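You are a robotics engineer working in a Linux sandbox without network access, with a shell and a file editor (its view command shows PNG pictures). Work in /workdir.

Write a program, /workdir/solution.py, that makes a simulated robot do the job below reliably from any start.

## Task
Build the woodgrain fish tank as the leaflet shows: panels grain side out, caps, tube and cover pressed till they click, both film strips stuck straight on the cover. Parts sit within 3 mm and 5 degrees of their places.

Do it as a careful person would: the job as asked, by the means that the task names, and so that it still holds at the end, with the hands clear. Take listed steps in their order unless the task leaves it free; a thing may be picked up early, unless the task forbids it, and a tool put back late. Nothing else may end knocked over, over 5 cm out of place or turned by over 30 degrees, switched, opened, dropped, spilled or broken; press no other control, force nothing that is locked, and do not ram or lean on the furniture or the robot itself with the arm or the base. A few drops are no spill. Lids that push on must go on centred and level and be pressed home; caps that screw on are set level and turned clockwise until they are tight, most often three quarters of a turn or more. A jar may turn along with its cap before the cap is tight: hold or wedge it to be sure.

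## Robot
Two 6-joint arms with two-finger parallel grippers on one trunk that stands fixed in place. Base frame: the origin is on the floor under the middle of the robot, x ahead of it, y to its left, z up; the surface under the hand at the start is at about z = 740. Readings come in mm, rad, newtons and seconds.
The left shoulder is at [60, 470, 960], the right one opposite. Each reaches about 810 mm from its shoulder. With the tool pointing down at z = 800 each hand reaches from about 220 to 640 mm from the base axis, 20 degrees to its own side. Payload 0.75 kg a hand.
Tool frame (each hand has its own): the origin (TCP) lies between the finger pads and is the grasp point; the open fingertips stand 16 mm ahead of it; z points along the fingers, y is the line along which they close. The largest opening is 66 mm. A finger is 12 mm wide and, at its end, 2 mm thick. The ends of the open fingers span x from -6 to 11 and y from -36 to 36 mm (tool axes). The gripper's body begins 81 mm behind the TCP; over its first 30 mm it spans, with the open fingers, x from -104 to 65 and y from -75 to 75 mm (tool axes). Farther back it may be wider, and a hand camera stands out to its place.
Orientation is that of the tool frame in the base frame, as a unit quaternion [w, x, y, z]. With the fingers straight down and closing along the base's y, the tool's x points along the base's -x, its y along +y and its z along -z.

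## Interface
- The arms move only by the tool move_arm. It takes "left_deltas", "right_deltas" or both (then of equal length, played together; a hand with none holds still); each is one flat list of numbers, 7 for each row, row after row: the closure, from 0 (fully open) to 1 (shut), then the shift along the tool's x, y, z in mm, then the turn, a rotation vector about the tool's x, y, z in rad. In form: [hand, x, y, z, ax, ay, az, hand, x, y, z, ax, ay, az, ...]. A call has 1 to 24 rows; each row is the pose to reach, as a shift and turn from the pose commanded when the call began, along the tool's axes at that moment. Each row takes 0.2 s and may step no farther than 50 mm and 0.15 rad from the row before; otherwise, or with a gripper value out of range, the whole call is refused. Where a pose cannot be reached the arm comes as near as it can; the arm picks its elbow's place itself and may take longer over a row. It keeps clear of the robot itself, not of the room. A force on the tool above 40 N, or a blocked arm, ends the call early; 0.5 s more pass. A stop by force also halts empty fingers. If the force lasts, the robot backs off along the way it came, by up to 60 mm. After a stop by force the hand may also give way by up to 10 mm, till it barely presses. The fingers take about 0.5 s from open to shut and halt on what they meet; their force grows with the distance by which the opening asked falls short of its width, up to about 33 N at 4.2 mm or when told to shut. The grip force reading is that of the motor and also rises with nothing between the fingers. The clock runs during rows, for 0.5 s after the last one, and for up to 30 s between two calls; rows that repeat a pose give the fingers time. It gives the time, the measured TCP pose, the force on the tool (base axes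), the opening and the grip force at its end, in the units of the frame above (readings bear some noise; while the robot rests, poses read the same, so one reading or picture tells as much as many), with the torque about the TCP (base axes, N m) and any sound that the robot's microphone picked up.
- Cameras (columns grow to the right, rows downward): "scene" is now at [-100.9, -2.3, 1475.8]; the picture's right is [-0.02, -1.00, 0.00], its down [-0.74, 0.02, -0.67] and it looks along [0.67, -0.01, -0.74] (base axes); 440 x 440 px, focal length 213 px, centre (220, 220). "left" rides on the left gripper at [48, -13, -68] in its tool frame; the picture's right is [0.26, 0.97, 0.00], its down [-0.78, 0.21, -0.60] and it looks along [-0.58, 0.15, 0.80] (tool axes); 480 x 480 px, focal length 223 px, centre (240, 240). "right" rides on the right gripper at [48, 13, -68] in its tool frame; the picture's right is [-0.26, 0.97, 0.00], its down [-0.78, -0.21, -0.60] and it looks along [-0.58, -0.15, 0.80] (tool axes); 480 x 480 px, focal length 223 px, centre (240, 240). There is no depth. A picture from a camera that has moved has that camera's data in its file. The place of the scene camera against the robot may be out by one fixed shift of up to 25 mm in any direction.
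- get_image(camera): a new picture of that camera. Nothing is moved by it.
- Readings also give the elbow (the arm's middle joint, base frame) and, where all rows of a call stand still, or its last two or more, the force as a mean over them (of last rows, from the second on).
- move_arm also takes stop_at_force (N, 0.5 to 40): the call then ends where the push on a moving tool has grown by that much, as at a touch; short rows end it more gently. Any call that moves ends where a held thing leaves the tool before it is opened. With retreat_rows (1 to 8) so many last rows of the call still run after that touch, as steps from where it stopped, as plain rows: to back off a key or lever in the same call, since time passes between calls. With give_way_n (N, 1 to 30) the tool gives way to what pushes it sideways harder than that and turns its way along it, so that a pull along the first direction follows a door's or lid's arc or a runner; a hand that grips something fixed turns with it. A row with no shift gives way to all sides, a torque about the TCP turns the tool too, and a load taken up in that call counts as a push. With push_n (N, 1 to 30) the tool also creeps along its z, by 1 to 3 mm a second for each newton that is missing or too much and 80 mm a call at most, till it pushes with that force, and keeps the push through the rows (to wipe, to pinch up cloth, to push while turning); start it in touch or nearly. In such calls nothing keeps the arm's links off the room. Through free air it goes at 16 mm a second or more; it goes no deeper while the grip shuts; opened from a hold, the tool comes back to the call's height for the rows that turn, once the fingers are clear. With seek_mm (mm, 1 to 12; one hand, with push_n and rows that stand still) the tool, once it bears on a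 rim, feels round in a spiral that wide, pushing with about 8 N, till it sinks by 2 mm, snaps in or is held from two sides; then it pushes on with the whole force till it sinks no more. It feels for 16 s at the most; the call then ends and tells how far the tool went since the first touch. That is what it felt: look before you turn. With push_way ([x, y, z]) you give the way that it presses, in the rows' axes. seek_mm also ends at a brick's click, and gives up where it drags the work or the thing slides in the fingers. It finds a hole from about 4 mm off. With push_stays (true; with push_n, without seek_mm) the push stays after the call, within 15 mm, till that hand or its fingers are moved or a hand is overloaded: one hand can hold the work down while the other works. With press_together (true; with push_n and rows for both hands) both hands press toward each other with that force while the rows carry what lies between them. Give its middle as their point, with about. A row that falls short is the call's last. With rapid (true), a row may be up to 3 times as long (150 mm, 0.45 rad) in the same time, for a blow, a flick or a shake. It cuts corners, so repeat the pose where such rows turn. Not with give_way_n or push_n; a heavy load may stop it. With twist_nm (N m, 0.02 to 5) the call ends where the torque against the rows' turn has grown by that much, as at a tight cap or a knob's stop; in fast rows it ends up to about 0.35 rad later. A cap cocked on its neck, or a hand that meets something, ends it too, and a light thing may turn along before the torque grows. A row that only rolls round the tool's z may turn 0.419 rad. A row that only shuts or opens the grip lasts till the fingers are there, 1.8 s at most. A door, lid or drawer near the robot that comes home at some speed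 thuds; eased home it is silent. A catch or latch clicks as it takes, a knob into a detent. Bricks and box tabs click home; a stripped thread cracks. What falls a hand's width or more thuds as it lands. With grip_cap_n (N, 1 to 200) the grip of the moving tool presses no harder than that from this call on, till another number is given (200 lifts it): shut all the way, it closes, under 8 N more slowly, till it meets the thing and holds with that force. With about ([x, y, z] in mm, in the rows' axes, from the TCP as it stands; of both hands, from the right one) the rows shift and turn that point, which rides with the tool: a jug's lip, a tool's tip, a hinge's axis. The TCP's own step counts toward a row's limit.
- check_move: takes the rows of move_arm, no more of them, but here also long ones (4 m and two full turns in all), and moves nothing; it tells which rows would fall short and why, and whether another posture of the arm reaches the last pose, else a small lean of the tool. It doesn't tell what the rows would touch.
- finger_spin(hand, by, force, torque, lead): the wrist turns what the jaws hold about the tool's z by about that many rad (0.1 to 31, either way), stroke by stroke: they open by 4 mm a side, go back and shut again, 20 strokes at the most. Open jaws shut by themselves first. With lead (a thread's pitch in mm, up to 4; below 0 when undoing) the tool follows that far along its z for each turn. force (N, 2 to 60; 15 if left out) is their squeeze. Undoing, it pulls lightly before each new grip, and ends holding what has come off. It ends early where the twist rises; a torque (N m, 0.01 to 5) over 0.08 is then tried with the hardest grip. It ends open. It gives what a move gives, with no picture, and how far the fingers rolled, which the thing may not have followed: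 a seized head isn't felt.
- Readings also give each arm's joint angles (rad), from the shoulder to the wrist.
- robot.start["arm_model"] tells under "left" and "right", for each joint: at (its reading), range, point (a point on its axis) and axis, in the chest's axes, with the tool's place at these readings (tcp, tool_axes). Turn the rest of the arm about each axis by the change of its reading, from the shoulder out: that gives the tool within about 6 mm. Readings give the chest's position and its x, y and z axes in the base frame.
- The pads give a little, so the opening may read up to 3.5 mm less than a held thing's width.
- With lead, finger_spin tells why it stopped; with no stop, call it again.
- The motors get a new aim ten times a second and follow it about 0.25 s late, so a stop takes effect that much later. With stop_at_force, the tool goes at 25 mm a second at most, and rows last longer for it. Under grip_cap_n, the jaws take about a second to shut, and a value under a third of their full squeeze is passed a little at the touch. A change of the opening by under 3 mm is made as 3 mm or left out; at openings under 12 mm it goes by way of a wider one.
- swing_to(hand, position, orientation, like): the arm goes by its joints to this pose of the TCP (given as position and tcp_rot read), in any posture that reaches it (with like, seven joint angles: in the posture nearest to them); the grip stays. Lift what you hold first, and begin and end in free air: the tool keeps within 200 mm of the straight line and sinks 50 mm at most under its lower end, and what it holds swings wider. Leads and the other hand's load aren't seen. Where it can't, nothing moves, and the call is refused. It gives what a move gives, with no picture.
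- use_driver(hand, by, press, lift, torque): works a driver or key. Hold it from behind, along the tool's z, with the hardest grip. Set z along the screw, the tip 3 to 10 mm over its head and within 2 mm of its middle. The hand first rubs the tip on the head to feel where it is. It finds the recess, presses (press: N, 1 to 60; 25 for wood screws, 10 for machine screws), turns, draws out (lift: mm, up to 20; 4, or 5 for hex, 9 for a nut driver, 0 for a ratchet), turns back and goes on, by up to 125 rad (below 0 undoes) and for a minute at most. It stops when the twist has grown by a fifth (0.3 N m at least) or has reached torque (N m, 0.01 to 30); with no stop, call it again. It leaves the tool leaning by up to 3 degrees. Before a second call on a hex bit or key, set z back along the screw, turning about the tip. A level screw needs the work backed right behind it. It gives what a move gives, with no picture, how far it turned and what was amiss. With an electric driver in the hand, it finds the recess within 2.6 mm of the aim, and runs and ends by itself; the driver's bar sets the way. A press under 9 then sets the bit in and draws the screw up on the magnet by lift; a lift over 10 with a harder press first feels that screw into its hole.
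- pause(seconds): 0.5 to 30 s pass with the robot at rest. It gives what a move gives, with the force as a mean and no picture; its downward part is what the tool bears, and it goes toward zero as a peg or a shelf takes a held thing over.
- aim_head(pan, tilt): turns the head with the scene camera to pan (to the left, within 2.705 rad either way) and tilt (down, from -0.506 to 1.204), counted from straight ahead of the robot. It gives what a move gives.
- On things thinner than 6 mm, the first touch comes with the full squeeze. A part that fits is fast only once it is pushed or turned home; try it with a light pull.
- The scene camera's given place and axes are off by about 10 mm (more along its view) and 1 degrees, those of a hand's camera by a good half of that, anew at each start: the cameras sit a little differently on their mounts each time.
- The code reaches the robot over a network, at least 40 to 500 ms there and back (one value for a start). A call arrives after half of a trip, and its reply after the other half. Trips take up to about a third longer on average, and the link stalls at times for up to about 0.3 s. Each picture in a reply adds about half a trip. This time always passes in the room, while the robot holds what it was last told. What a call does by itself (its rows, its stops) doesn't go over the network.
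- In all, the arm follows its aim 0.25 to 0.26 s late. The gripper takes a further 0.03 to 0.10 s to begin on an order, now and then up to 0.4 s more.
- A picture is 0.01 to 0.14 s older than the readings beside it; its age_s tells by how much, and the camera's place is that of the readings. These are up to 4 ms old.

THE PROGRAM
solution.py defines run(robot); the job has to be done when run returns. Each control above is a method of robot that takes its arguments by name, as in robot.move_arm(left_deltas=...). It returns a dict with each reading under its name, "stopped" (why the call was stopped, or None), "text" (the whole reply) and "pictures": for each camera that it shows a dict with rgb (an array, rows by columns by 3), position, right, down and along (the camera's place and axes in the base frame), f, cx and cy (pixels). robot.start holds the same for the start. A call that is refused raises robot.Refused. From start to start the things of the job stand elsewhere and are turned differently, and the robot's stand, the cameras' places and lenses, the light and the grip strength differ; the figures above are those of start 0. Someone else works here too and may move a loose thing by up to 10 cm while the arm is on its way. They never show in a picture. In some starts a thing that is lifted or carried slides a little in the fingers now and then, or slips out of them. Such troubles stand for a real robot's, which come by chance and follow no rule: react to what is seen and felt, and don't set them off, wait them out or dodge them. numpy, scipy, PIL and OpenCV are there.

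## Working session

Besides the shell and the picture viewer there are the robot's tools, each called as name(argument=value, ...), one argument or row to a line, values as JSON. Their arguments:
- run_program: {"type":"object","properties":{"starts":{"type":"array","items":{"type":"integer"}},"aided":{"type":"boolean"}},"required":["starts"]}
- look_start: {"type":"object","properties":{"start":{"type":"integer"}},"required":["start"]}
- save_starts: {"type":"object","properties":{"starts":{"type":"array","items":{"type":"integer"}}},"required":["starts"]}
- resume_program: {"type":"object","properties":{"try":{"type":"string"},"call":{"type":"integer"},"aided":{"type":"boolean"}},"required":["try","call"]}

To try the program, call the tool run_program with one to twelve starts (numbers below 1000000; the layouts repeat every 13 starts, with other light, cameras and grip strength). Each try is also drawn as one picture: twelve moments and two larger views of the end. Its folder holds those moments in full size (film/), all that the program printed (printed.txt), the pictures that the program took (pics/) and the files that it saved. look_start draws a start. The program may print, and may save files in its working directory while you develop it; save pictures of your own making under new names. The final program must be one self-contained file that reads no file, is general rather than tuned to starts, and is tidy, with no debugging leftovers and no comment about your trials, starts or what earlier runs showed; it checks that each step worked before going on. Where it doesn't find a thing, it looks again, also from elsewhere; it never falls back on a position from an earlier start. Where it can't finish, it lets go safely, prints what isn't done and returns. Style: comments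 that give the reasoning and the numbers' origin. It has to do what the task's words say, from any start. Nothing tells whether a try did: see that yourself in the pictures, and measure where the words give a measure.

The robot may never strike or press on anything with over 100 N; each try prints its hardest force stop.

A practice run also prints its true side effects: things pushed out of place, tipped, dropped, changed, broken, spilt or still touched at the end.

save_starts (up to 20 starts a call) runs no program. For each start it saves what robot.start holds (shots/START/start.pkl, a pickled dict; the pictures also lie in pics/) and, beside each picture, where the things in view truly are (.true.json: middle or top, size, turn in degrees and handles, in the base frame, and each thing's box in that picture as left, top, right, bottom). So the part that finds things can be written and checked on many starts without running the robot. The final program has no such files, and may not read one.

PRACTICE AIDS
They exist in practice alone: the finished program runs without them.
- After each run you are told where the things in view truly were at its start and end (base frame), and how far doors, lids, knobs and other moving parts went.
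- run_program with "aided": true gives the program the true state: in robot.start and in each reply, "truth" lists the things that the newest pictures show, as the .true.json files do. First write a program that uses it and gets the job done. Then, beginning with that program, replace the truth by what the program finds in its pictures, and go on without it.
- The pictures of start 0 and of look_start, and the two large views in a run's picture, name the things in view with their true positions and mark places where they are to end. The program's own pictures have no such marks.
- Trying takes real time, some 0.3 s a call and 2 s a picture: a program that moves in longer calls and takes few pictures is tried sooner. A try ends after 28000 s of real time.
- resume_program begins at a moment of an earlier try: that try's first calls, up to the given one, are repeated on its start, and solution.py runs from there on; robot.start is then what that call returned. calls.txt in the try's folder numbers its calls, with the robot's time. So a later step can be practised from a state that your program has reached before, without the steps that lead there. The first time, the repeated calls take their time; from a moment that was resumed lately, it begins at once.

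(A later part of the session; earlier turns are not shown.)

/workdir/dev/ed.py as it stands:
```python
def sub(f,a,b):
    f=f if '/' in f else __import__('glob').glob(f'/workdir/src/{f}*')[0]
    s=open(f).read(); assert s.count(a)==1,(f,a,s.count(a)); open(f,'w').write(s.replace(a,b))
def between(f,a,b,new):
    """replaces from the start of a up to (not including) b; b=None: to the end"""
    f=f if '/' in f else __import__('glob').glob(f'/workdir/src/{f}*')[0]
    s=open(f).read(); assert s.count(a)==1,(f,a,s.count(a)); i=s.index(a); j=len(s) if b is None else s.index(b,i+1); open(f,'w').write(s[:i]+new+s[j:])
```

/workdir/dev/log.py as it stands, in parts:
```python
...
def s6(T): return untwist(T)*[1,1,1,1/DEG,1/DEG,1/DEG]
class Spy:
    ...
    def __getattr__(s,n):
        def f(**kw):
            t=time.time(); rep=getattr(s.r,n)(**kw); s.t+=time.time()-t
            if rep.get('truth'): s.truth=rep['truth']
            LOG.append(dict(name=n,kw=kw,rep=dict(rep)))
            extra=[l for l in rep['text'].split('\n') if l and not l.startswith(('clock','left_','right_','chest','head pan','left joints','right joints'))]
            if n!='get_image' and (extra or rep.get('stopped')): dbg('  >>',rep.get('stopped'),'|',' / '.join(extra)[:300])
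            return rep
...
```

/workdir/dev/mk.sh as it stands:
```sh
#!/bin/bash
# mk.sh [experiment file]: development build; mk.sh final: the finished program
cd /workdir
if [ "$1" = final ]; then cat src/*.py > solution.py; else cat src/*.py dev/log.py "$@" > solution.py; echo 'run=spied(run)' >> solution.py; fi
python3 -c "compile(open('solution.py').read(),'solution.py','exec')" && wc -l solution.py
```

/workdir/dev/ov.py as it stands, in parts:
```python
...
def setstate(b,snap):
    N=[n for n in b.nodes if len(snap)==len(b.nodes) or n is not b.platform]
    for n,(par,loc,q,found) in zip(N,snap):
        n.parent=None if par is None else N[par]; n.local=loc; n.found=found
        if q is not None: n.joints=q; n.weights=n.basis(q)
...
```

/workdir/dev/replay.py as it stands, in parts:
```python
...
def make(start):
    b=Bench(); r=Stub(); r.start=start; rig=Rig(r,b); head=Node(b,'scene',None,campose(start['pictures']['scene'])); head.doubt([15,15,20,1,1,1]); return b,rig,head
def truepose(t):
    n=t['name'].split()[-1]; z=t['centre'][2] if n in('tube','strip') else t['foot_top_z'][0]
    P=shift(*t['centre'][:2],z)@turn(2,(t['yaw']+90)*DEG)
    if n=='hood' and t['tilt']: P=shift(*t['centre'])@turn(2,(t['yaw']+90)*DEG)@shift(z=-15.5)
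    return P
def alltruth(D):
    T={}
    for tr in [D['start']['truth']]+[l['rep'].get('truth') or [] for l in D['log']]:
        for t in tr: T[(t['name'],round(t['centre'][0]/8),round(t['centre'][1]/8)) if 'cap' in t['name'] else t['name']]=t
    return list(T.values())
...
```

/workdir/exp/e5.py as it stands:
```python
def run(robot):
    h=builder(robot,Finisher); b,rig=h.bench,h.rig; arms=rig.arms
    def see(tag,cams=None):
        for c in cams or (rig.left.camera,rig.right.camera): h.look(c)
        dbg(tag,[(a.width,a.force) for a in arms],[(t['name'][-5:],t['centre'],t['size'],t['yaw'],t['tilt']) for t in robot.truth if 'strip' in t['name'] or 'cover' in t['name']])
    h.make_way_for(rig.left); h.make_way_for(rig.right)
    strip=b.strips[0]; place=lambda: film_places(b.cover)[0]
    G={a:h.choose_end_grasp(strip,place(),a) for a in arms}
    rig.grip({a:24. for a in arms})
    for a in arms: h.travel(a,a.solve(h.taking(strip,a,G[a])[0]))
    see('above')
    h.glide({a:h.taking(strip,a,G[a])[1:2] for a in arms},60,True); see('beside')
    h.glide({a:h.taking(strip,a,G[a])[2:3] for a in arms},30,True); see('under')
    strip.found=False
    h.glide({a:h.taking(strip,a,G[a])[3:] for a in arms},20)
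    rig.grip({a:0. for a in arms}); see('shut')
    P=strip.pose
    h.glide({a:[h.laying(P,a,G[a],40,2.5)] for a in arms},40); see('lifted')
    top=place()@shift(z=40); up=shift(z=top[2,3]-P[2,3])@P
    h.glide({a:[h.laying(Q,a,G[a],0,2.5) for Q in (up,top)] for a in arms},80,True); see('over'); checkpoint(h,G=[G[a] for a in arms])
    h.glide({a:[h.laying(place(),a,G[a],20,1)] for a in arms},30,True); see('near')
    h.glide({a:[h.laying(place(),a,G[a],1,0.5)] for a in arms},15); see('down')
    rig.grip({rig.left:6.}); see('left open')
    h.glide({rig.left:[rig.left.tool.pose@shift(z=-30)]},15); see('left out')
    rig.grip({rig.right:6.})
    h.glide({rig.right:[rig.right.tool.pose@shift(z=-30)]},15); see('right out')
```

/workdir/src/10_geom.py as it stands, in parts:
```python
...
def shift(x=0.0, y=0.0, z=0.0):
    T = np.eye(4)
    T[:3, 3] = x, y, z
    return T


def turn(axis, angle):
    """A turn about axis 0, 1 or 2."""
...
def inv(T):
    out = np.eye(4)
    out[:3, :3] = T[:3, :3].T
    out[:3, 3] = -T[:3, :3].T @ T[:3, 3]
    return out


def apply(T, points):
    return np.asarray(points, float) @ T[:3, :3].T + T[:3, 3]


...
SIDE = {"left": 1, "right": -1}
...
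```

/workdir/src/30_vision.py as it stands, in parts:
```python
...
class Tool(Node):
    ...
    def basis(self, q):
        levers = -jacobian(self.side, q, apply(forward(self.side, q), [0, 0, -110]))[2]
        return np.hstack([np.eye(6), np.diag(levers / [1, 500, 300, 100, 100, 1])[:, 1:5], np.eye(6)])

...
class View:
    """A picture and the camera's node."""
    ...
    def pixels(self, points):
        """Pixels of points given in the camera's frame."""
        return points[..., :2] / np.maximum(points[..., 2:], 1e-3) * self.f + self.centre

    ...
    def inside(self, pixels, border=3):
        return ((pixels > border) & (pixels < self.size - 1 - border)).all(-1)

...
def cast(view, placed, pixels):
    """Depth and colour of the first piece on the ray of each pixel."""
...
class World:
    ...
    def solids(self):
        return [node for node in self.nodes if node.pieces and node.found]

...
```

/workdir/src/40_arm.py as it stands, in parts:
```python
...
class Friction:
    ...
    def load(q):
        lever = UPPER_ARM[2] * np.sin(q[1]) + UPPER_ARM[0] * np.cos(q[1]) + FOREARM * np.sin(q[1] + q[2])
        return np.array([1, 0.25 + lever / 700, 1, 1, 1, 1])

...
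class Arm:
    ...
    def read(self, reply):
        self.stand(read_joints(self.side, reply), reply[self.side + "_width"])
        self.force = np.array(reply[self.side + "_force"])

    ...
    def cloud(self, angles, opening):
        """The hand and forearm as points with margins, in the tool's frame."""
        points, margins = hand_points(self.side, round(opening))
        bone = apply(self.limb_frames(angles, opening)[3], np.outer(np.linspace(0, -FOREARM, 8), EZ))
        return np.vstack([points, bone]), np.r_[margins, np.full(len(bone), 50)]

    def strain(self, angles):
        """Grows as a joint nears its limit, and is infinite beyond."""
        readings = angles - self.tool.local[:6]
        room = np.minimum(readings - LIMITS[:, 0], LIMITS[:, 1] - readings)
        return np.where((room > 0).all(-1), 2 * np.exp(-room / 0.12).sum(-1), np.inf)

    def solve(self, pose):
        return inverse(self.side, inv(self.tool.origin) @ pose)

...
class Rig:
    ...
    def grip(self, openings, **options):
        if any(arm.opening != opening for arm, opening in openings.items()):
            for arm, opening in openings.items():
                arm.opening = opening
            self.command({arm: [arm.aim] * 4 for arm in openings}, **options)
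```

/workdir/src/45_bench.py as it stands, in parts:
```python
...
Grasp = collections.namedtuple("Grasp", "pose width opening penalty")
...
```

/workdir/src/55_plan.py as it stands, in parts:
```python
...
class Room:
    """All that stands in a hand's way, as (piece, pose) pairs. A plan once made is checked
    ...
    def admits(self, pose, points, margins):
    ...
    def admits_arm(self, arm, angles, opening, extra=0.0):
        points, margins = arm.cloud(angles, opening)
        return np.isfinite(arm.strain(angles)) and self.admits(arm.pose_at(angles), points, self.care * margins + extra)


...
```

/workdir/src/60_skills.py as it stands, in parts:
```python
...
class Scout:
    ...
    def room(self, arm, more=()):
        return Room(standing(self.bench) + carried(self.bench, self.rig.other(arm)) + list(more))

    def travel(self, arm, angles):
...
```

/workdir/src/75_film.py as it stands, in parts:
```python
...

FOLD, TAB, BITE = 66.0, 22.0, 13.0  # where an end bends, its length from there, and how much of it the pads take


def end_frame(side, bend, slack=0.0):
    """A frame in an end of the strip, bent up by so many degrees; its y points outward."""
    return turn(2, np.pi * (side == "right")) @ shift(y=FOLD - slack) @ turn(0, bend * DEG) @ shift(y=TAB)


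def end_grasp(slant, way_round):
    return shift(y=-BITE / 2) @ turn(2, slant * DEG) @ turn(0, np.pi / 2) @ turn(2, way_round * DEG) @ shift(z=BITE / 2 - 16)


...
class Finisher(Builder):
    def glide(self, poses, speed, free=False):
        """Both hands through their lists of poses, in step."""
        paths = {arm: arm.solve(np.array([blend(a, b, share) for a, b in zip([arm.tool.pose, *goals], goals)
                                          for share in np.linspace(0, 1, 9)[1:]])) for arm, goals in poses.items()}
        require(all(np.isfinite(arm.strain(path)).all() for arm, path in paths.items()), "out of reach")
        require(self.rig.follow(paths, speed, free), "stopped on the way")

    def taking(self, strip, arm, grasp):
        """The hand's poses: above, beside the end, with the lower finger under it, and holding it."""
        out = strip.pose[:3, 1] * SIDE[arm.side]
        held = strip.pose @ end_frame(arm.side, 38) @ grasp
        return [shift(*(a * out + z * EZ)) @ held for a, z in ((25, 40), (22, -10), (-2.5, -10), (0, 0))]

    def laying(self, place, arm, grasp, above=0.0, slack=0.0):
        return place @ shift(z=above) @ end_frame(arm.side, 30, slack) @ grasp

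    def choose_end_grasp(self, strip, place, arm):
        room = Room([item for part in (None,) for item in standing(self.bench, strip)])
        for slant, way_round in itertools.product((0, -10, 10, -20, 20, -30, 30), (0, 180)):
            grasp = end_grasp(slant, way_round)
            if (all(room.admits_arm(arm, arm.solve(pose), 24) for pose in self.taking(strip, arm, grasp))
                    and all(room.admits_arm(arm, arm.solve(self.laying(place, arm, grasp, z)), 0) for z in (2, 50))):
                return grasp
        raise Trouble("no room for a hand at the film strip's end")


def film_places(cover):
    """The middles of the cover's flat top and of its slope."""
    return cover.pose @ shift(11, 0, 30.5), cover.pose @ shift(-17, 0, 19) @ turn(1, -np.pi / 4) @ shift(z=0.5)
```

View /workdir/v/a.png

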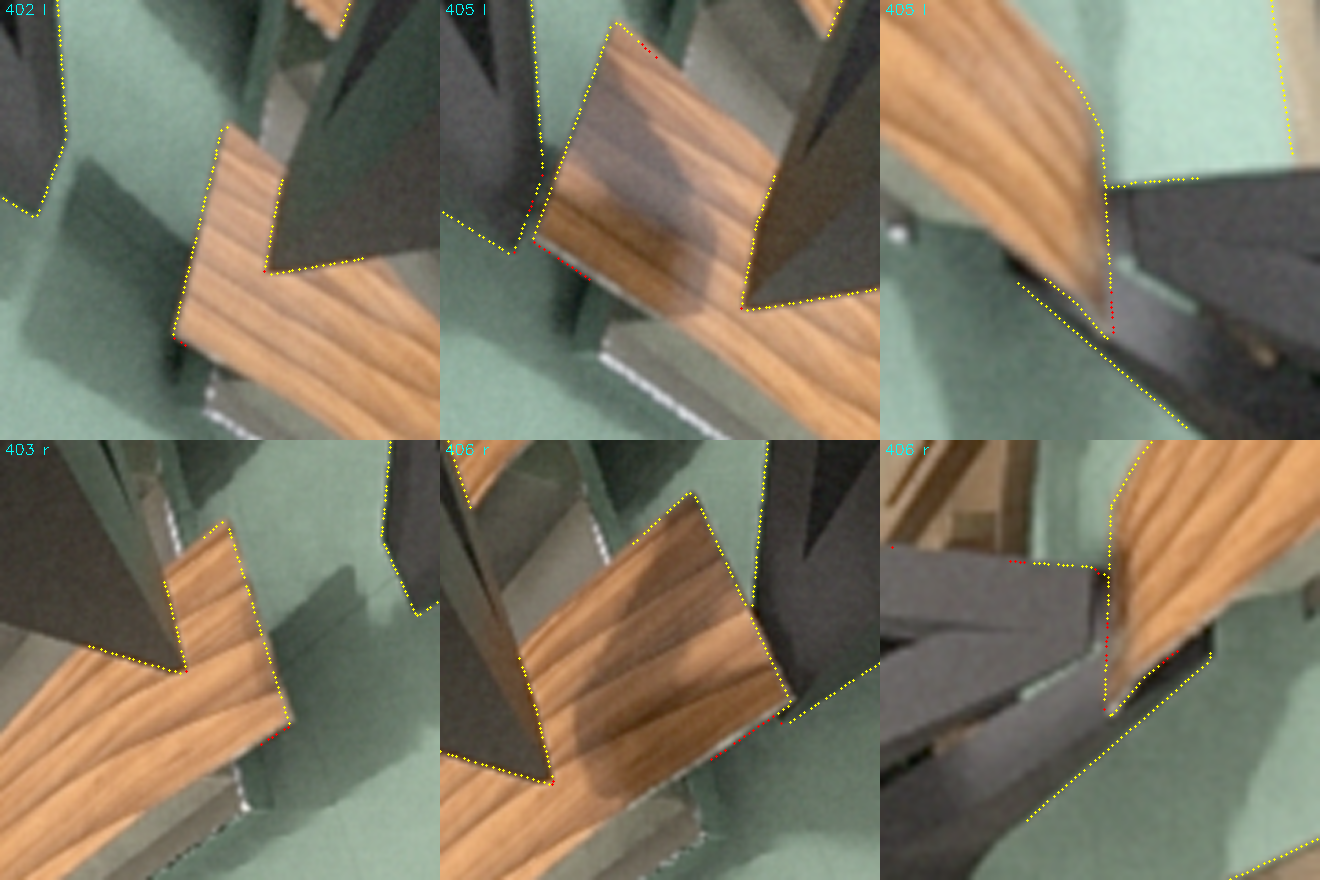

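```bash
cd /workdir
python3 - <<'E'
exec(open('/workdir/dev/ed.py').read())
sub('75','66.0, 22.0, 13.0','66.0, 22.0, 11.0')
between('75','    def taking','    def laying','''    def taking(self, strip, arm, grasp, stage):
        opening, out, up = TAKING[stage]
        return strip.pose @ shift(0, out * SIDE[arm.side], up) @ end_frame(arm.side, 34) @ shift(z=opening / 2) @ grasp

''')
sub('75','''def end_frame(''','''# The opening, and the lower finger's place outward and upward of where it is to hold the end.
TAKING = ((22, 22, 30), (22, 20, -20), (22, -0.5, -20), (22, 0, -2), (14, 0, -1), (6, 0, -1), (0, 0, 1))


def end_frame(''')
sub('75','''all(room.admits_arm(arm, arm.solve(pose), 24) for pose in self.taking(strip, arm, grasp))''','''all(room.admits_arm(arm, arm.solve(self.taking(strip, arm, grasp, i)), 22) for i in range(4))''')
between('/workdir/exp/e5.py','    rig.grip({a:24.','    P=strip.pose','''    rig.grip({a:22. for a in arms})
    for a in arms: h.travel(a,a.solve(h.taking(strip,a,G[a],0)))
    see('above')
    for i in range(1,len(TAKING)):
        for a in arms: a.opening=TAKING[i][0]
        if i==3: strip.found=False
        h.glide({a:[h.taking(strip,a,G[a],i)] for a in arms},60 if i==1 else 25,True); see(f'stage {i}')
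''')
sub('/workdir/exp/e5.py',"(t['name'][-5:],t['centre'],t['size'],t['yaw'],t['tilt'])","(*t['centre'],t['yaw'],t['tilt'])")
sub('/workdir/exp/e5.py',"[(a.width,a.force) for a in arms]","*[f'{a.width} {a.force}' for a in arms]")
sub('/workdir/exp/e5.py',"    h.glide({a:[h.laying(P,a,G[a],40,2.5)]","    h.glide({a:[h.laying(P,a,G[a],15,2.5)] for a in arms},20); see('peeled')\n    h.glide({a:[h.laying(P,a,G[a],40,2.5)]")
sub('/workdir/dev/log.py',"'left joints','right joints'))]","'left joints','right joints','stops so far','stopped'))]")
E
dev/mk.sh exp/e5.py
```

```text
2116 solution.py
```

resume_program(
  try="018_start7",
  call=392,
  aided=true,
)

```text
start 7: the program ran to its end; ended at 761 s after 2 calls; force stops 0; side effects: none; picture: runs/020_start7/film.png
truly, at the start (base frame, mm): fish tank plinth middle [531.0, 50.0, 777.0], turned -94.0 degrees; long woodgrain panel middle [394.0, 330.0, 777.0], turned -90.0 degrees; long woodgrain panel middle [432.0, 330.0, 777.0], turned -90.0 degrees; short woodgrain panel middle [318.0, 330.0, 777.0], turned -90.0 degrees; short woodgrain panel middle [356.0, 330.0, 777.0], turned -90.0 degrees; small clear tank middle [537.0, 320.0, 809.0], turned -90.0 degrees; small tank hood middle [572.0, -307.0, 764.0], turned -83.0 degrees; small woodgrain film strip middle [310.0, 50.0, 772.0], turned -90.0 degrees; small woodgrain film strip middle [365.0, 50.0, 772.0], turned -90.0 degrees; corner cap middle [276.0, -162.0, 758.0], turned -51.0 degrees; corner cap middle [478.0, -156.0, 758.0], turned 42.0 degrees; corner cap middle [544.0, -163.0, 758.0], turned 115.0 degrees; corner cap middle [501.0, -98.0, 758.0], turned -176.0 degrees; lamp tube middle [335.0, -250.0, 768.0],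 turned -90.0 degrees; light cover middle [417.0, -250.0, 764.0], turned -90.0 degrees; waxed film block middle [338.0, 50.0, 761.0], turned -90.0 degrees
truly, at the end (base frame, mm): fish tank plinth middle [460.0, 30.0, 777.0], turned -91.0 degrees; long woodgrain panel middle [393.0, 31.0, 777.0], turned -91.0 degrees; short woodgrain panel middle [459.0, -76.0, 777.0], turned 0.0 degrees; small clear tank middle [459.0, 31.0, 817.0], turned -91.0 degrees; small tank hood middle [459.0, 30.0, 887.0], turned -91.0 degrees; small woodgrain film strip middle [310.0, 50.0, 772.0], turned -90.0 degrees; small woodgrain film strip middle [365.0, 50.0, 772.0], turned -90.0 degrees; corner cap middle [391.0, -77.0, 807.0], turned 111.0 degrees; light cover middle [489.0, 30.0, 896.0], turned -90.0 degrees; wooden panel stand middle [375.0, 330.0, 758.0], turned -90.0 degrees; wooden tube rest middle [336.0, -250.0, 761.0], turned -90.0 degrees; folded teal t-shirt middle [479.0, -719.0, 769.0], turned -89.0 degrees; folded teal t-shirt middle [496.0, -714.0, 749.0], turned -91.0 degrees
se Trouble("no room for a hand at the film strip's end")
<run_path>.Trouble: no room for a hand at the film strip's end

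calls 395 pics 0 real 8 in calls 7
```

```bash
cd /workdir && cat dev/replay.py && cat > dev/ck.py <<'E'
# offline: h=at('018_start7/ck393.pkl')
exec(open('/workdir/dev/fake.py').read())
np.set_printoptions(precision=1,suppress=True,linewidth=200)
class NoRobot:
    Refused=KeyError
def at(f,cls=None):
    C=pickle.load(open('/workdir/runs/'+f,'rb')); r=NoRobot(); r.start=C['start']; h=(cls or Finisher)(r); w=h.bench; w.cov=C['cov']; h.more=C['more']
    for n,(par,loc,q,found) in zip(w.nodes,C['snap']):
        n.parent=None if par is None else w.nodes[par]; n.local=loc; n.found=found
        if q is not None: n.joints=q; n.weights=n.basis(q)
    for p,s in zip(w.parts,C['seated']): p.seated=s
    for a,(a.aim,a.opening,held,g,a.friction.state,a.friction.cov) in zip(h.rig.arms,C['arms']): a.held=None if held is None else w.nodes[held]; a.grasp=g and Grasp(*g)
    return h
def hits(b,arm,pose,opening,skip=()):
    q=arm.solve(pose); P,M=arm.cloud(q,opening); out=[f'{float(arm.strain(q)):.1f}']
    for nd in b.solids():
        if not nd.hand and nd not in skip:
            R=Room([(pc,nd.pose) for pc in nd.pieces])
            if not R.admits(pose,P,M): out.append((nd.name,next(p.round().astype(int).tolist() for p,m in zip(P,M) if not R.admits(pose,[p],m))))
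    return out
E
python3 - <<'E'
exec(open('/workdir/dev/ck.py').read())
h=at('018_start7/ck393.pkl'); b=h.bench
for k in (0,1):
  for a in h.rig.arms:
    for w in (0,180):
        g=end_grasp(0,w)
        print(k,a.side,w,[hits(b,a,h.taking(b.strips[k],a,g,i),22,[b.strips[k]]) for i in range(4)],[hits(b,a,h.laying(p,a,g,z),0) for p in film_places(b.cover) for z in (2,50)])
E
```

```text
exec(open('/workdir/dev/lib.py').read())
class Stub: pass
def make(start):
    b=Bench(); r=Stub(); r.start=start; rig=Rig(r,b); head=Node(b,'scene',None,campose(start['pictures']['scene'])); head.doubt([15,15,20,1,1,1]); return b,rig,head
def truepose(t):
    n=t['name'].split()[-1]; z=t['centre'][2] if n in('tube','strip') else t['foot_top_z'][0]
    P=shift(*t['centre'][:2],z)@turn(2,(t['yaw']+90)*DEG)
    if n=='hood' and t['tilt']: P=shift(*t['centre'])@turn(2,(t['yaw']+90)*DEG)@shift(z=-15.5)
    return P
def alltruth(D):
    T={}
    for tr in [D['start']['truth']]+[l['rep'].get('truth') or [] for l in D['log']]:
        for t in tr: T[(t['name'],round(t['centre'][0]/8),round(t['centre'][1]/8)) if 'cap' in t['name'] else t['name']]=t
    return list(T.values())
def pictures(D,rig,head):
    for i,l in enumerate(D['log']):
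        if 'left_position' in l['rep']: rig.take(l['rep'])
        if l['name']=='get_image':
            (k,p),=l['rep']['pictures'].items(); arm=None if k=='scene' else getattr(rig,k)
            yield i+1,arm,View(p,arm.camera if arm else head),p
def s6(T): return untwist(T)*[1,1,1,1/DEG,1/DEG,1/DEG]
np.set_printoptions(precision=1, suppress=True, linewidth=200)
0 left 0 [['0.1'], ['0.1', ('rack', [0, -75, -100])], ['0.1'], ['0.1']] [['0.7'], ['inf'], ['0.0'], ['0.1']]
0 left 180 [['0.1'], ['0.1', ('rack', [-10, 75, -100])], ['0.1'], ['0.1']] [['0.0'], ['0.0'], ['0.0'], ['0.1']]
0 right 0 [['0.1'], ['0.1'], ['0.1'], ['0.1']] [['0.0'], ['0.0'], ['0.1'], ['0.1']]
0 right 180 [['0.1'], ['0.1'], ['0.1'], ['0.1']] [['inf'], ['inf'], ['0.1'], ['0.1']]
1 left 0 [['0.0'], ['0.0', ('rack', [-20, -75, -100])], ['0.0', ('cap', [17, 16, -22])], ['0.0']] [['0.7'], ['inf'], ['0.0'], ['0.1']]
1 left 180 [['0.0'], ['0.0', ('rack', [-30, 75, -100])], ['0.0'], ['0.0']] [['0.0'], ['0.0'], ['0.0'], ['0.1']]
1 right 0 [['0.0'], ['0.1', ('cap', [-22, 17, -48])], ['0.1', ('plinth', [-22, -28, -48]), ('cap', [-17, -16, -58]), ('tank', [-30, 50, -81]), ('hood', [-30, 62, -87])], ['0.1', ('plinth', [-22, -20, -48]), ('cap', [-22, -28, -48]), ('hood', [-30, 50, -81])]] [['0.0'], ['0.0'], ['0.1'], ['0.1']]
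1 right 180 [['0.1', ('hood', [26, -32, -42])], ['0.1', ('plinth', [18, 16, -28]), ('cap', [17, -17, -37]), ('tank', [28, -40, -50])], ['0.1', ('plinth', [17, 17, -34]), ('short panel', [28, 16, -50]), ('long panel', [24, 16, -39]), ('cap', [23, 16, -61]), ('tank', [28, -40, -50]), ('hood', [29, -75, -81])], ['0.1', ('plinth', [17, 21, -25]), ('cap', [17, 17, -37]), ('tank', [28, -40, -50]), ('hood', [29, -50, -84])]] [['inf'], ['inf'], ['0.1'], ['0.1']]
```

```bash
cd /workdir && python3 - <<'E'
exec(open('/workdir/dev/ed.py').read())
sub('75','((22, 22, 30), (22, 20, -20),','((22, 18, 30), (22, 18, -13),')
exec(open('/workdir/dev/ck.py').read())
h=at('018_start7/ck393.pkl'); b=h.bench
for k in (0,1):
  for p in film_places(b.cover):
    for a in h.rig.arms:
        try: print(k,a.side,s6(inv(end_grasp(0,0))@h.choose_end_grasp(b.strips[k],p,a)))
        except Trouble as e: print(k,a.side,e)
E
dev/mk.sh exp/e5.py
```

```text
0 left [  0.   0.   0.   0.   0. 180.]
0 right [0. 0. 0. 0. 0. 0.]
0 left [0. 0. 0. 0. 0. 0.]
0 right [0. 0. 0. 0. 0. 0.]
1 left [  0.   0.   0.   0.   0. 180.]
1 right [  1.8  -0.    0.2   0.  -10.   -0. ]
1 left [  0.   0.   0.   0.   0. 180.]
1 right [  1.8  -0.    0.2   0.  -10.   -0. ]
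2116 solution.py
```

resume_program(
  try="018_start7",
  call=392,
  aided=true,
)

```text
start 7: the program ran to its end; ended at 826 s after 51 calls; force stops 0; side effects: none; picture: runs/021_start7/film.png
truly, at the start (base frame, mm): fish tank plinth middle [531.0, 50.0, 777.0], turned -94.0 degrees; long woodgrain panel middle [394.0, 330.0, 777.0], turned -90.0 degrees; long woodgrain panel middle [432.0, 330.0, 777.0], turned -90.0 degrees; short woodgrain panel middle [318.0, 330.0, 777.0], turned -90.0 degrees; short woodgrain panel middle [356.0, 330.0, 777.0], turned -90.0 degrees; small clear tank middle [537.0, 320.0, 809.0], turned -90.0 degrees; small tank hood middle [572.0, -307.0, 764.0], turned -83.0 degrees; small woodgrain film strip middle [310.0, 50.0, 772.0], turned -90.0 degrees; small woodgrain film strip middle [365.0, 50.0, 772.0], turned -90.0 degrees; corner cap middle [276.0, -162.0, 758.0], turned -51.0 degrees; corner cap middle [478.0, -156.0, 758.0], turned 42.0 degrees; corner cap middle [544.0, -163.0, 758.0], turned 115.0 degrees; corner cap middle [501.0, -98.0, 758.0], turned -176.0 degrees; lamp tube middle [335.0, -250.0, 768.0], turned -90.0 degrees; light cover middle [417.0, -250.0, 764.0], turned -90.0 degrees; waxed film block middle [338.0, 50.0, 761.0], turned -90.0 degrees
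truly, at the end (base frame, mm): fish tank plinth middle [460.0, 30.0, 777.0], turned -91.0 degrees; long woodgrain panel middle [526.0, 29.0, 777.0], turned 89.0 degrees; long woodgrain panel middle [393.0, 31.0, 777.0], turned -91.0 degrees; short woodgrain panel middle [459.0, -76.0, 777.0], turned 0.0 degrees; short woodgrain panel middle [460.0, 137.0, 777.0], turned 179.0 degrees; small clear tank middle [460.0, 30.0, 817.0], turned -91.0 degrees; small tank hood middle [459.0, 29.0, 887.0], turned -91.0 degrees; small woodgrain film strip middle [499.0, 29.0, 912.0], turned -90.0 degrees; small woodgrain film strip middle [364.0, 50.0, 772.0], turned -90.0 degrees; corner cap middle [528.0, 137.0, 807.0], turned 57.0 degrees; corner cap middle [526.0, -78.0, 807.0], turned -13.0 degrees; light cover middle [489.0, 29.0, 896.0], turned -91.0 degrees; green project board middle [445.0, 50.0, 744.0], turned -90.0 degrees; waxed film block middle [336.0, 50.0, 761.0], turned -90.0 degrees; woodgrain fish tank leaflet middle [757.0, 101.0, 873.0], turned -88.0 degrees; wooden panel stand middle [375.0, 330.0, 758.0], turned -90.0 degrees
calls 444 pics 30 real 129 in calls 118
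```

```bash
cd /workdir && grep -v look runs/021_start7/dbg.txt | sed 's/\.0,/,/g; s/  */ /g' | cut -c1-150; python3 dev/ov.py 021_start7 4 340 408:240:300:130- 417:240:300:130- 423:240:300:130- 429:240:300:130- 409:200:300:130- 418:200:300:130- 424:200:300:130- 430:200:300:130-  432:240:300:130- 435:240:300:130- 438:240:300:130- 444:200:300:130-
```

```text
[400] above 22.1 [-0.2 0.4 -0.7] 22.4 [-1.3 0.8 -0.9] [(310, 50, 772, -90, 0), (365, 50, 772, -90, 0), (489, 30, 896, -90, 0)]
[403] stage 1 22.1 [ 0. 0.2 -0.9] 22.4 [ 0.2 -0.5 -1.3] [(310, 50, 772, -90, 0), (365, 50, 772, -90, 0), (489, 30, 896, -90, 0)]
[406] stage 2 22.1 [ 0.6 -1.5 -1.4] 22.4 [-1.1 -0.9 -0.2] [(310, 50, 772, -90, 0), (365, 50, 772, -90, 0), (489, 30, 896, -90, 0)]
[409] stage 3 22.1 [ 1. -0.6 -1.8] 22.4 [ 0.8 0.6 -1.4] [(310, 50, 778, -90, 0), (365, 50, 772, -90, 0), (489, 30, 896, -90, 0)]
[412] stage 4 14.0 [-0.8 0.4 0.5] 14.3 [-0.7 -1. 0.2] [(310, 50, 779, -90, 0), (365, 50, 772, -90, 0), (489, 30, 896, -90, 0)]
[415] stage 5 5.9 [-0.7 -0.1 -0.3] 6.7 [ 0.3 0.1 -1. ] [(310, 50, 780, -90, 0), (365, 50, 772, -90, 0), (489, 30, 896, -90, 0)]
[418] stage 6 0.0 [ 0.6 -2.7 -0.9] 0.0 [ 0.2 1.4 -0.5] [(310, 50, 781, -90, 0), (365, 50, 772, -90, 0), (489, 30, 896, -90, 0)]
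[421] peeled 0.0 [-0.8 -4.2 -0.6] 0.0 [ 1.9 5.1 -2.2] [(310, 50, 788, -90, 0), (364, 50, 772, -90, 0), (489, 30, 896, -90, 0)]
[424] lifted 0.0 [ 0.8 0.6 -2.3] 0.0 [-0.8 0.5 0.7] [(309, 50, 815, -90, 2), (364, 50, 772, -90, 0), (489, 30, 896, -90, 0)]
[428] over 0.0 [-0.4 -1.3 -1. ] 0.0 [-0.4 0.7 -1.9] [(499, 31, 953, -90, 2), (364, 50, 772, -90, 0), (489, 30, 896, -90, 0)]
[428] checkpoint
[431] near 0.0 [-1.5 -1.2 0. ] 0.0 [3. 2.1 0.8] [(500, 29, 935, -90, 1), (364, 50, 772, -90, 0), (489, 30, 896, -90, 0)]
[434] down 0.0 [-3. -0.9 -0.4] 0.0 [ 0.8 0.7 -1.1] [(499, 29, 918, -90, 0), (364, 50, 772, -90, 0), (489, 30, 896, -90, 0)]
[437] left open 6.2 [-2.9 0.1 -0.8] 0.0 [ 0.7 0.2 -0.3] [(499, 30, 918, -90, 0), (364, 50, 772, -90, 0), (489, 30, 896, -90, 0)]
[440] left out 6.2 [ 1.7 0.3 -0.4] 0.0 [-0.1 1.1 -0.6] [(499, 31, 918, -90, 2), (364, 50, 772, -90, 0), (489, 29, 896, -90, 0)]
[444] right out 6.2 [ 0.9 0.3 -1. ] 6.2 [-0.8 0.5 -1.1] [(499, 29, 912, -90, 0), (364, 50, 772, -90, 0), (489, 29, 896, -91, 0)]Traceback (most recent call last):
  File "/workdir/dev/ov.py", line 11, in <module>
    plain=a.endswith('-'); i,*z=a.rstrip('-').split(':'); e=D['log'][int(i)-1]; (k,p),=e['rep']['pictures'].items()
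                                                                                ^^^^^^
ValueError: not enough values to unpack (expected 1, got 0)
```

View /workdir/v/a.png

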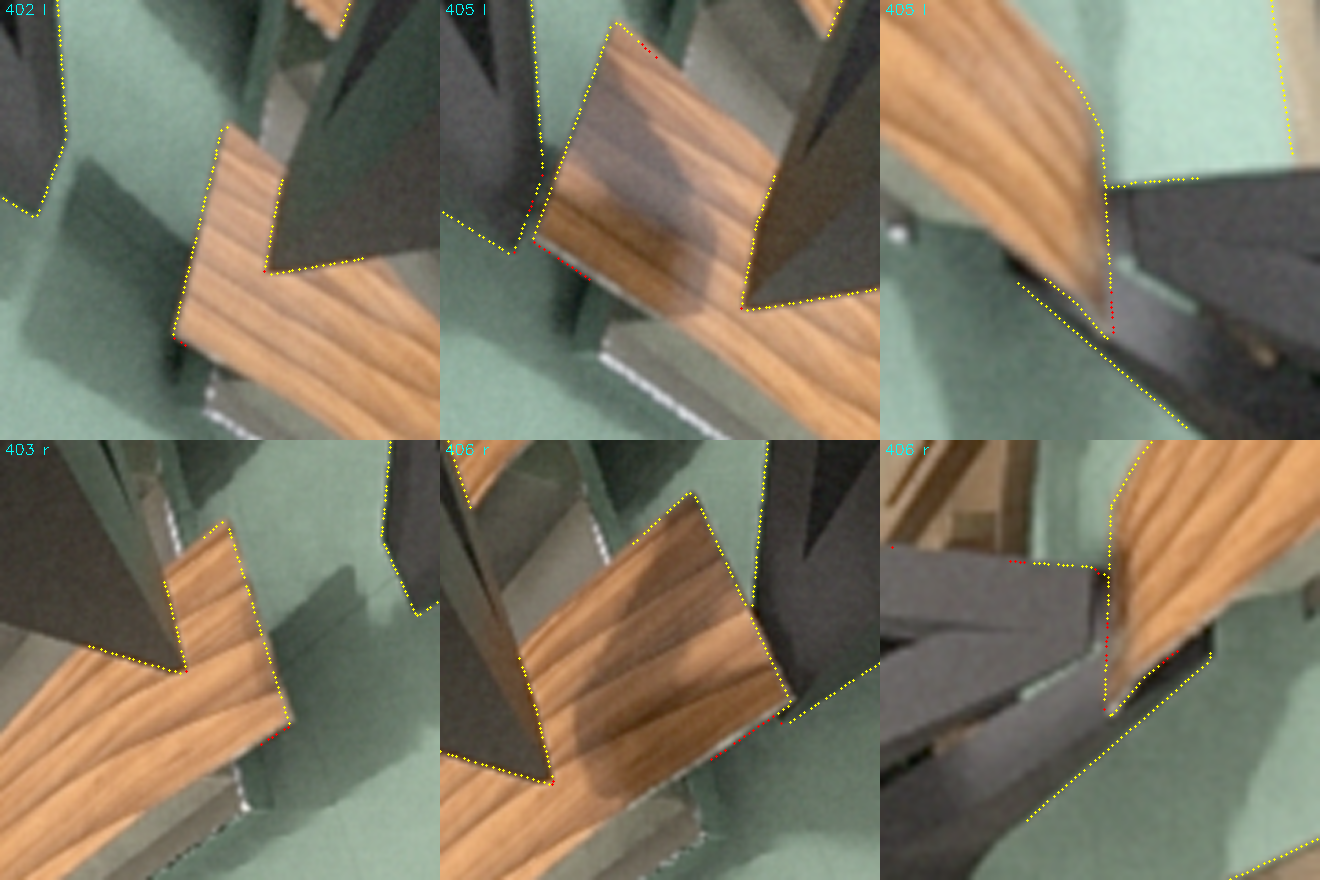

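```bash
cd /workdir && rm -f v/a.png; sed -i 's|^if __name__==.__main__.:|if __name__=="__main__":\n  os.system("rm -f /workdir/v/a.png")|' dev/ov.py; python3 dev/ov.py 021_start7 4 340 409:200:300:130- 418:200:300:130- 421:200:300:130- 424:200:300:130- 431:200:300:130-  434:200:300:130- 437:200:300:130- 440:200:300:130- 433:200:300:130- 439:200:300:130- 443:200:300:130- 444:200:300:130-
```

```text
(no output)
```

View /workdir/v/a.png

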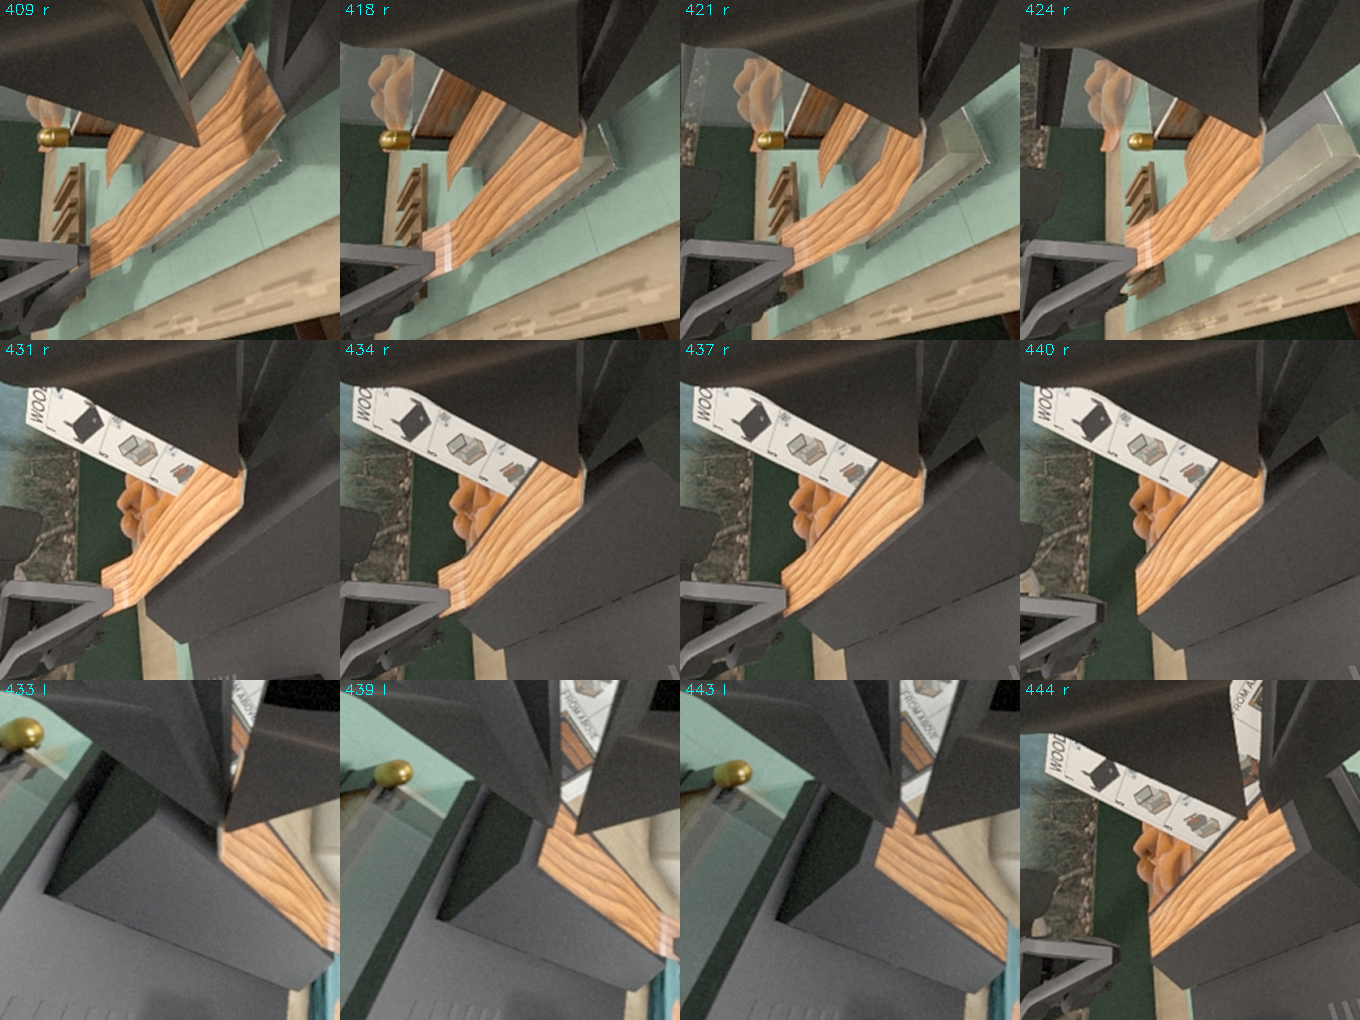

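```bash
cd /workdir
tar czf bak/03.tgz src dev exp; ls runs; ls v; ls runs/002*/pics runs/003*/pics | head -60
```

```text
002_start1
003_start0
004_start0
005_start10
005_start2
005_start3
006_start3
007_start3
008_start10
008_start2
010_start0
010_start1
010_start11
010_start12
010_start15
010_start3
010_start4
010_start5
010_start6
010_start7
010_start8
010_start9
011_start12
012_start2
012_start9
013_start2
013_start7
014_start2
014_start7
015_start2
016_start2
016_start7
017_start2
017_start7
018_start2
018_start7
019_start7
020_start7
021_start7
a.png
b.png
runs/002_start1/pics:
000_left.json
000_left.png
000_right.json
000_right.png
000_scene.json
000_scene.png

runs/003_start0/pics:
000_left.json
000_left.png
000_right.json
000_right.png
000_scene.json
000_scene.png
003_left.json
003_left.png
006_left.json
006_left.png
008_left.json
008_left.png
010_left.json
010_left.png
013_left.json
013_left.png
015_left.json
015_left.png
017_left.json
017_left.png
020_left.json
020_left.png
022_left.json
022_left.png
024_left.json
024_left.png
```

View /workdir/runs/021_start7/film.png

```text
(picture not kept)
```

```bash
cd /workdir && cat > /tmp/leaf.py <<'E'
exec(open('/workdir/dev/ov.py').read().split("if __name__")[0])
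C=[]
for run in ('018_start7','018_start2','016_start7','017_start2','014_start2','015_start2'):
    D=load(run); b,rig,head=make(D['start']); t=[t for t in alltruth(D) if 'leaflet' in t['name']][0]
    L=truepose(t)@shift(-96)@turn(1,np.arctan2(96,265))
    for i,e in enumerate(D['log']):
        if 'after' in e:
            (k,p),=e['rep']['pictures'].items()
            if k=='scene': continue
            setstate(b,e['after']); v=View(p,getattr(rig,k).camera); T=inv(v.camera.pose)@L
            P=apply(T,[[0,y,z] for y in (-70,0,70) for z in (20,50,80)]); u=v.pixels(P)
            if v.inside(u).all() and (P[:,2]>0).all():
                d,_=cast(v,[(pc,inv(v.camera.pose)@n.pose) for n in b.solids() if n is not b.leaflet for pc in n.pieces],u)
                if (d>P[:,2]).all(): C.append((cv2.contourArea(cv2.convexHull(u.astype(np.float32))),run,i+1,T,p))
C.sort(key=lambda c:-c[0]); ims=[]
for a,run,i,T,p in C[:2]:
    print(a,run,i); v=View(p,None)
    y,z=np.meshgrid(np.arange(85,-85,-.25),np.arange(105,-5,-.25)); u=v.pixels(apply(T,np.stack([0*y,y,z],-1))).astype(np.float32)
    ims.append(cv2.remap(p['rgb'],u[...,0],u[...,1],cv2.INTER_CUBIC))
cv2.imwrite('/workdir/v/a.png',np.hstack(ims)[...,::-1])
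E
python3 /tmp/leaf.py
```

```text
Traceback (most recent call last):
  File "/tmp/leaf.py", line 4, in <module>
    D=load(run); b,rig,head=make(D['start']); t=[t for t in alltruth(D) if 'leaflet' in t['name']][0]
                                                ~~~~~~~~~~~~~~~~~~~~~~~~~~~~~~~~~~~~~~~~~~~~~~~~~~^^^
IndexError: list index out of range
```

View /workdir/v/a.png

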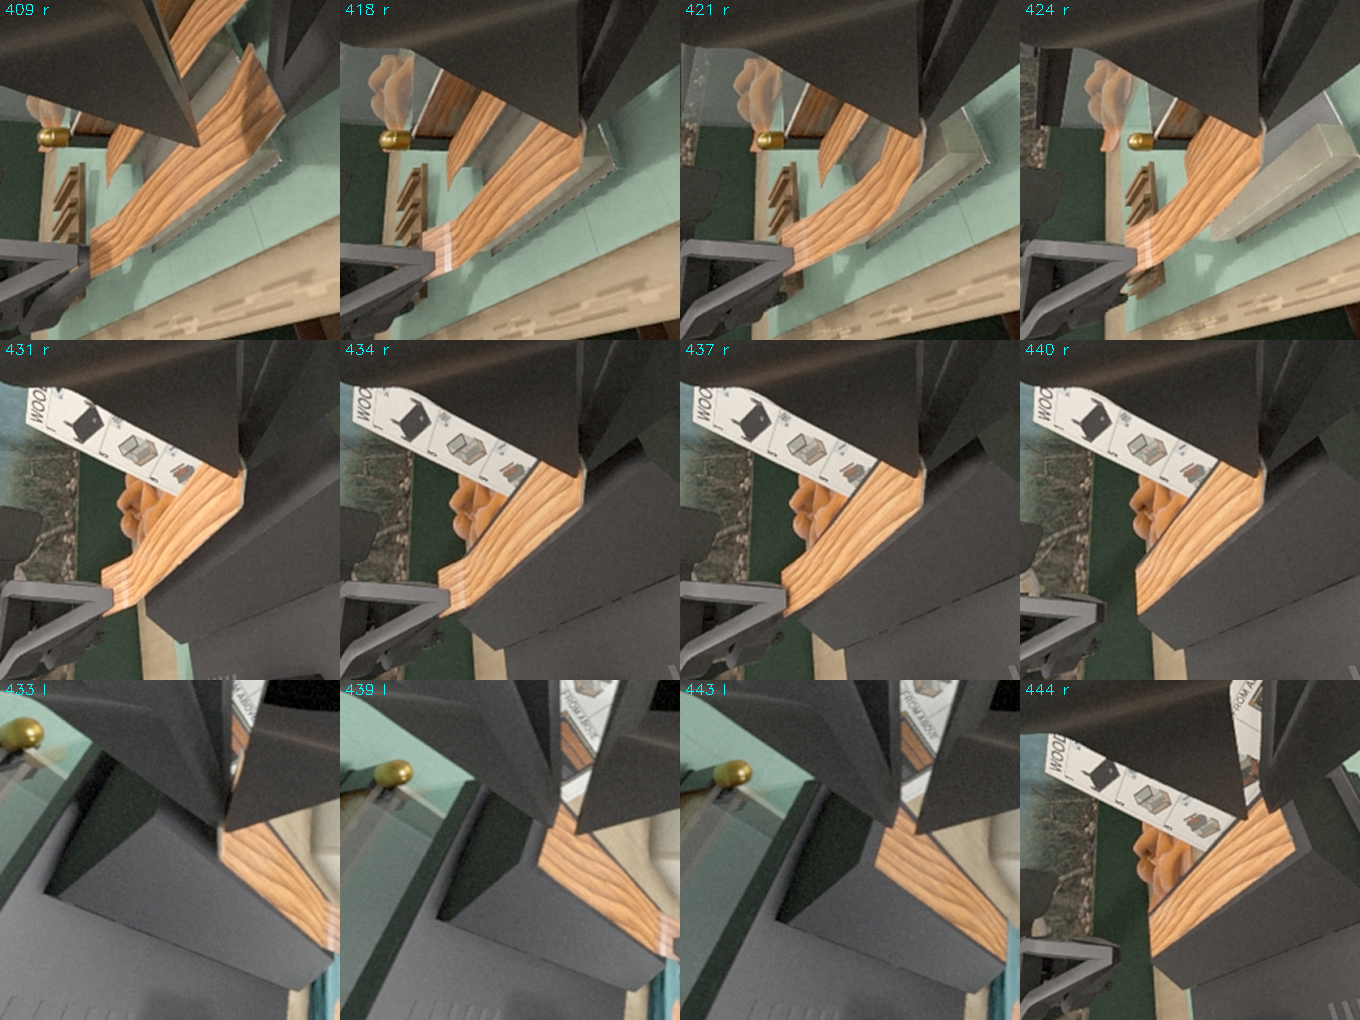

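```bash
cd /workdir && rm -f v/a.png && sed -i "s/t=\[t for t in alltruth(D) if 'leaflet' in t\['name'\]\]\[0\]/t=dict(name='leaflet',centre=[757,101,873],foot_top_z=[740],yaw=-88)/; s/for run in (.*):/for run in ('018_start7','016_start7','021_start7'):/" /tmp/leaf.py && python3 /tmp/leaf.py
```

```text
3848.3581119468436 018_start7 263
3780.4107514938223 018_start7 189
```

View /workdir/v/a.png

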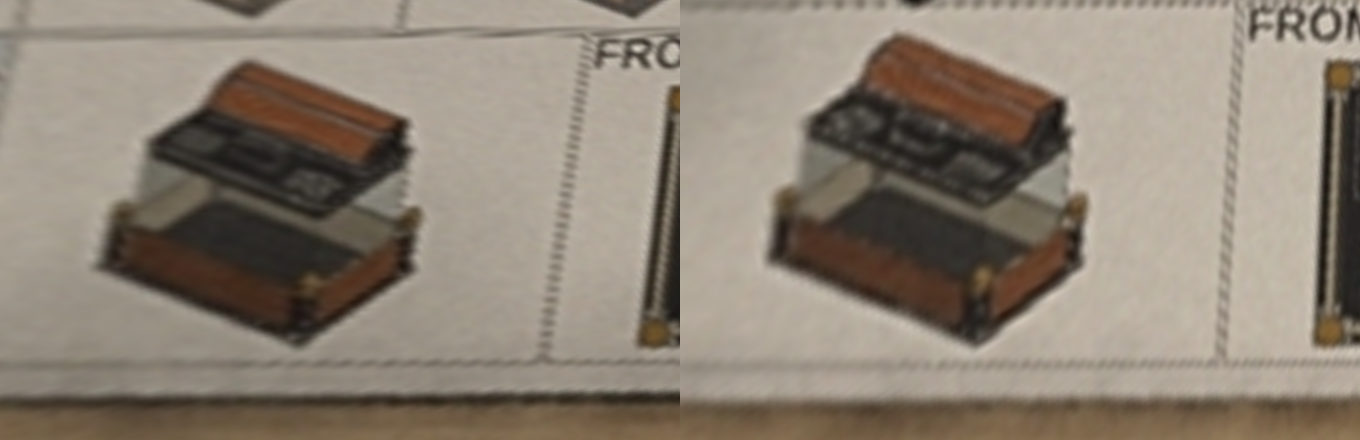

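```bash
cd /workdir && rm -f v/a.png && sed -i "s/for y in (-70,0,70)/for y in (-75,-130,-185)/; s/np.arange(85,-85,-.25)/np.arange(-60,-196,-.2)/; s/np.arange(105,-5,-.25)/np.arange(100,10,-.2)/" /tmp/leaf.py && python3 /tmp/leaf.py
```

```text
5948.187300578589 016_start7 106
5947.389411873592 016_start7 103
```

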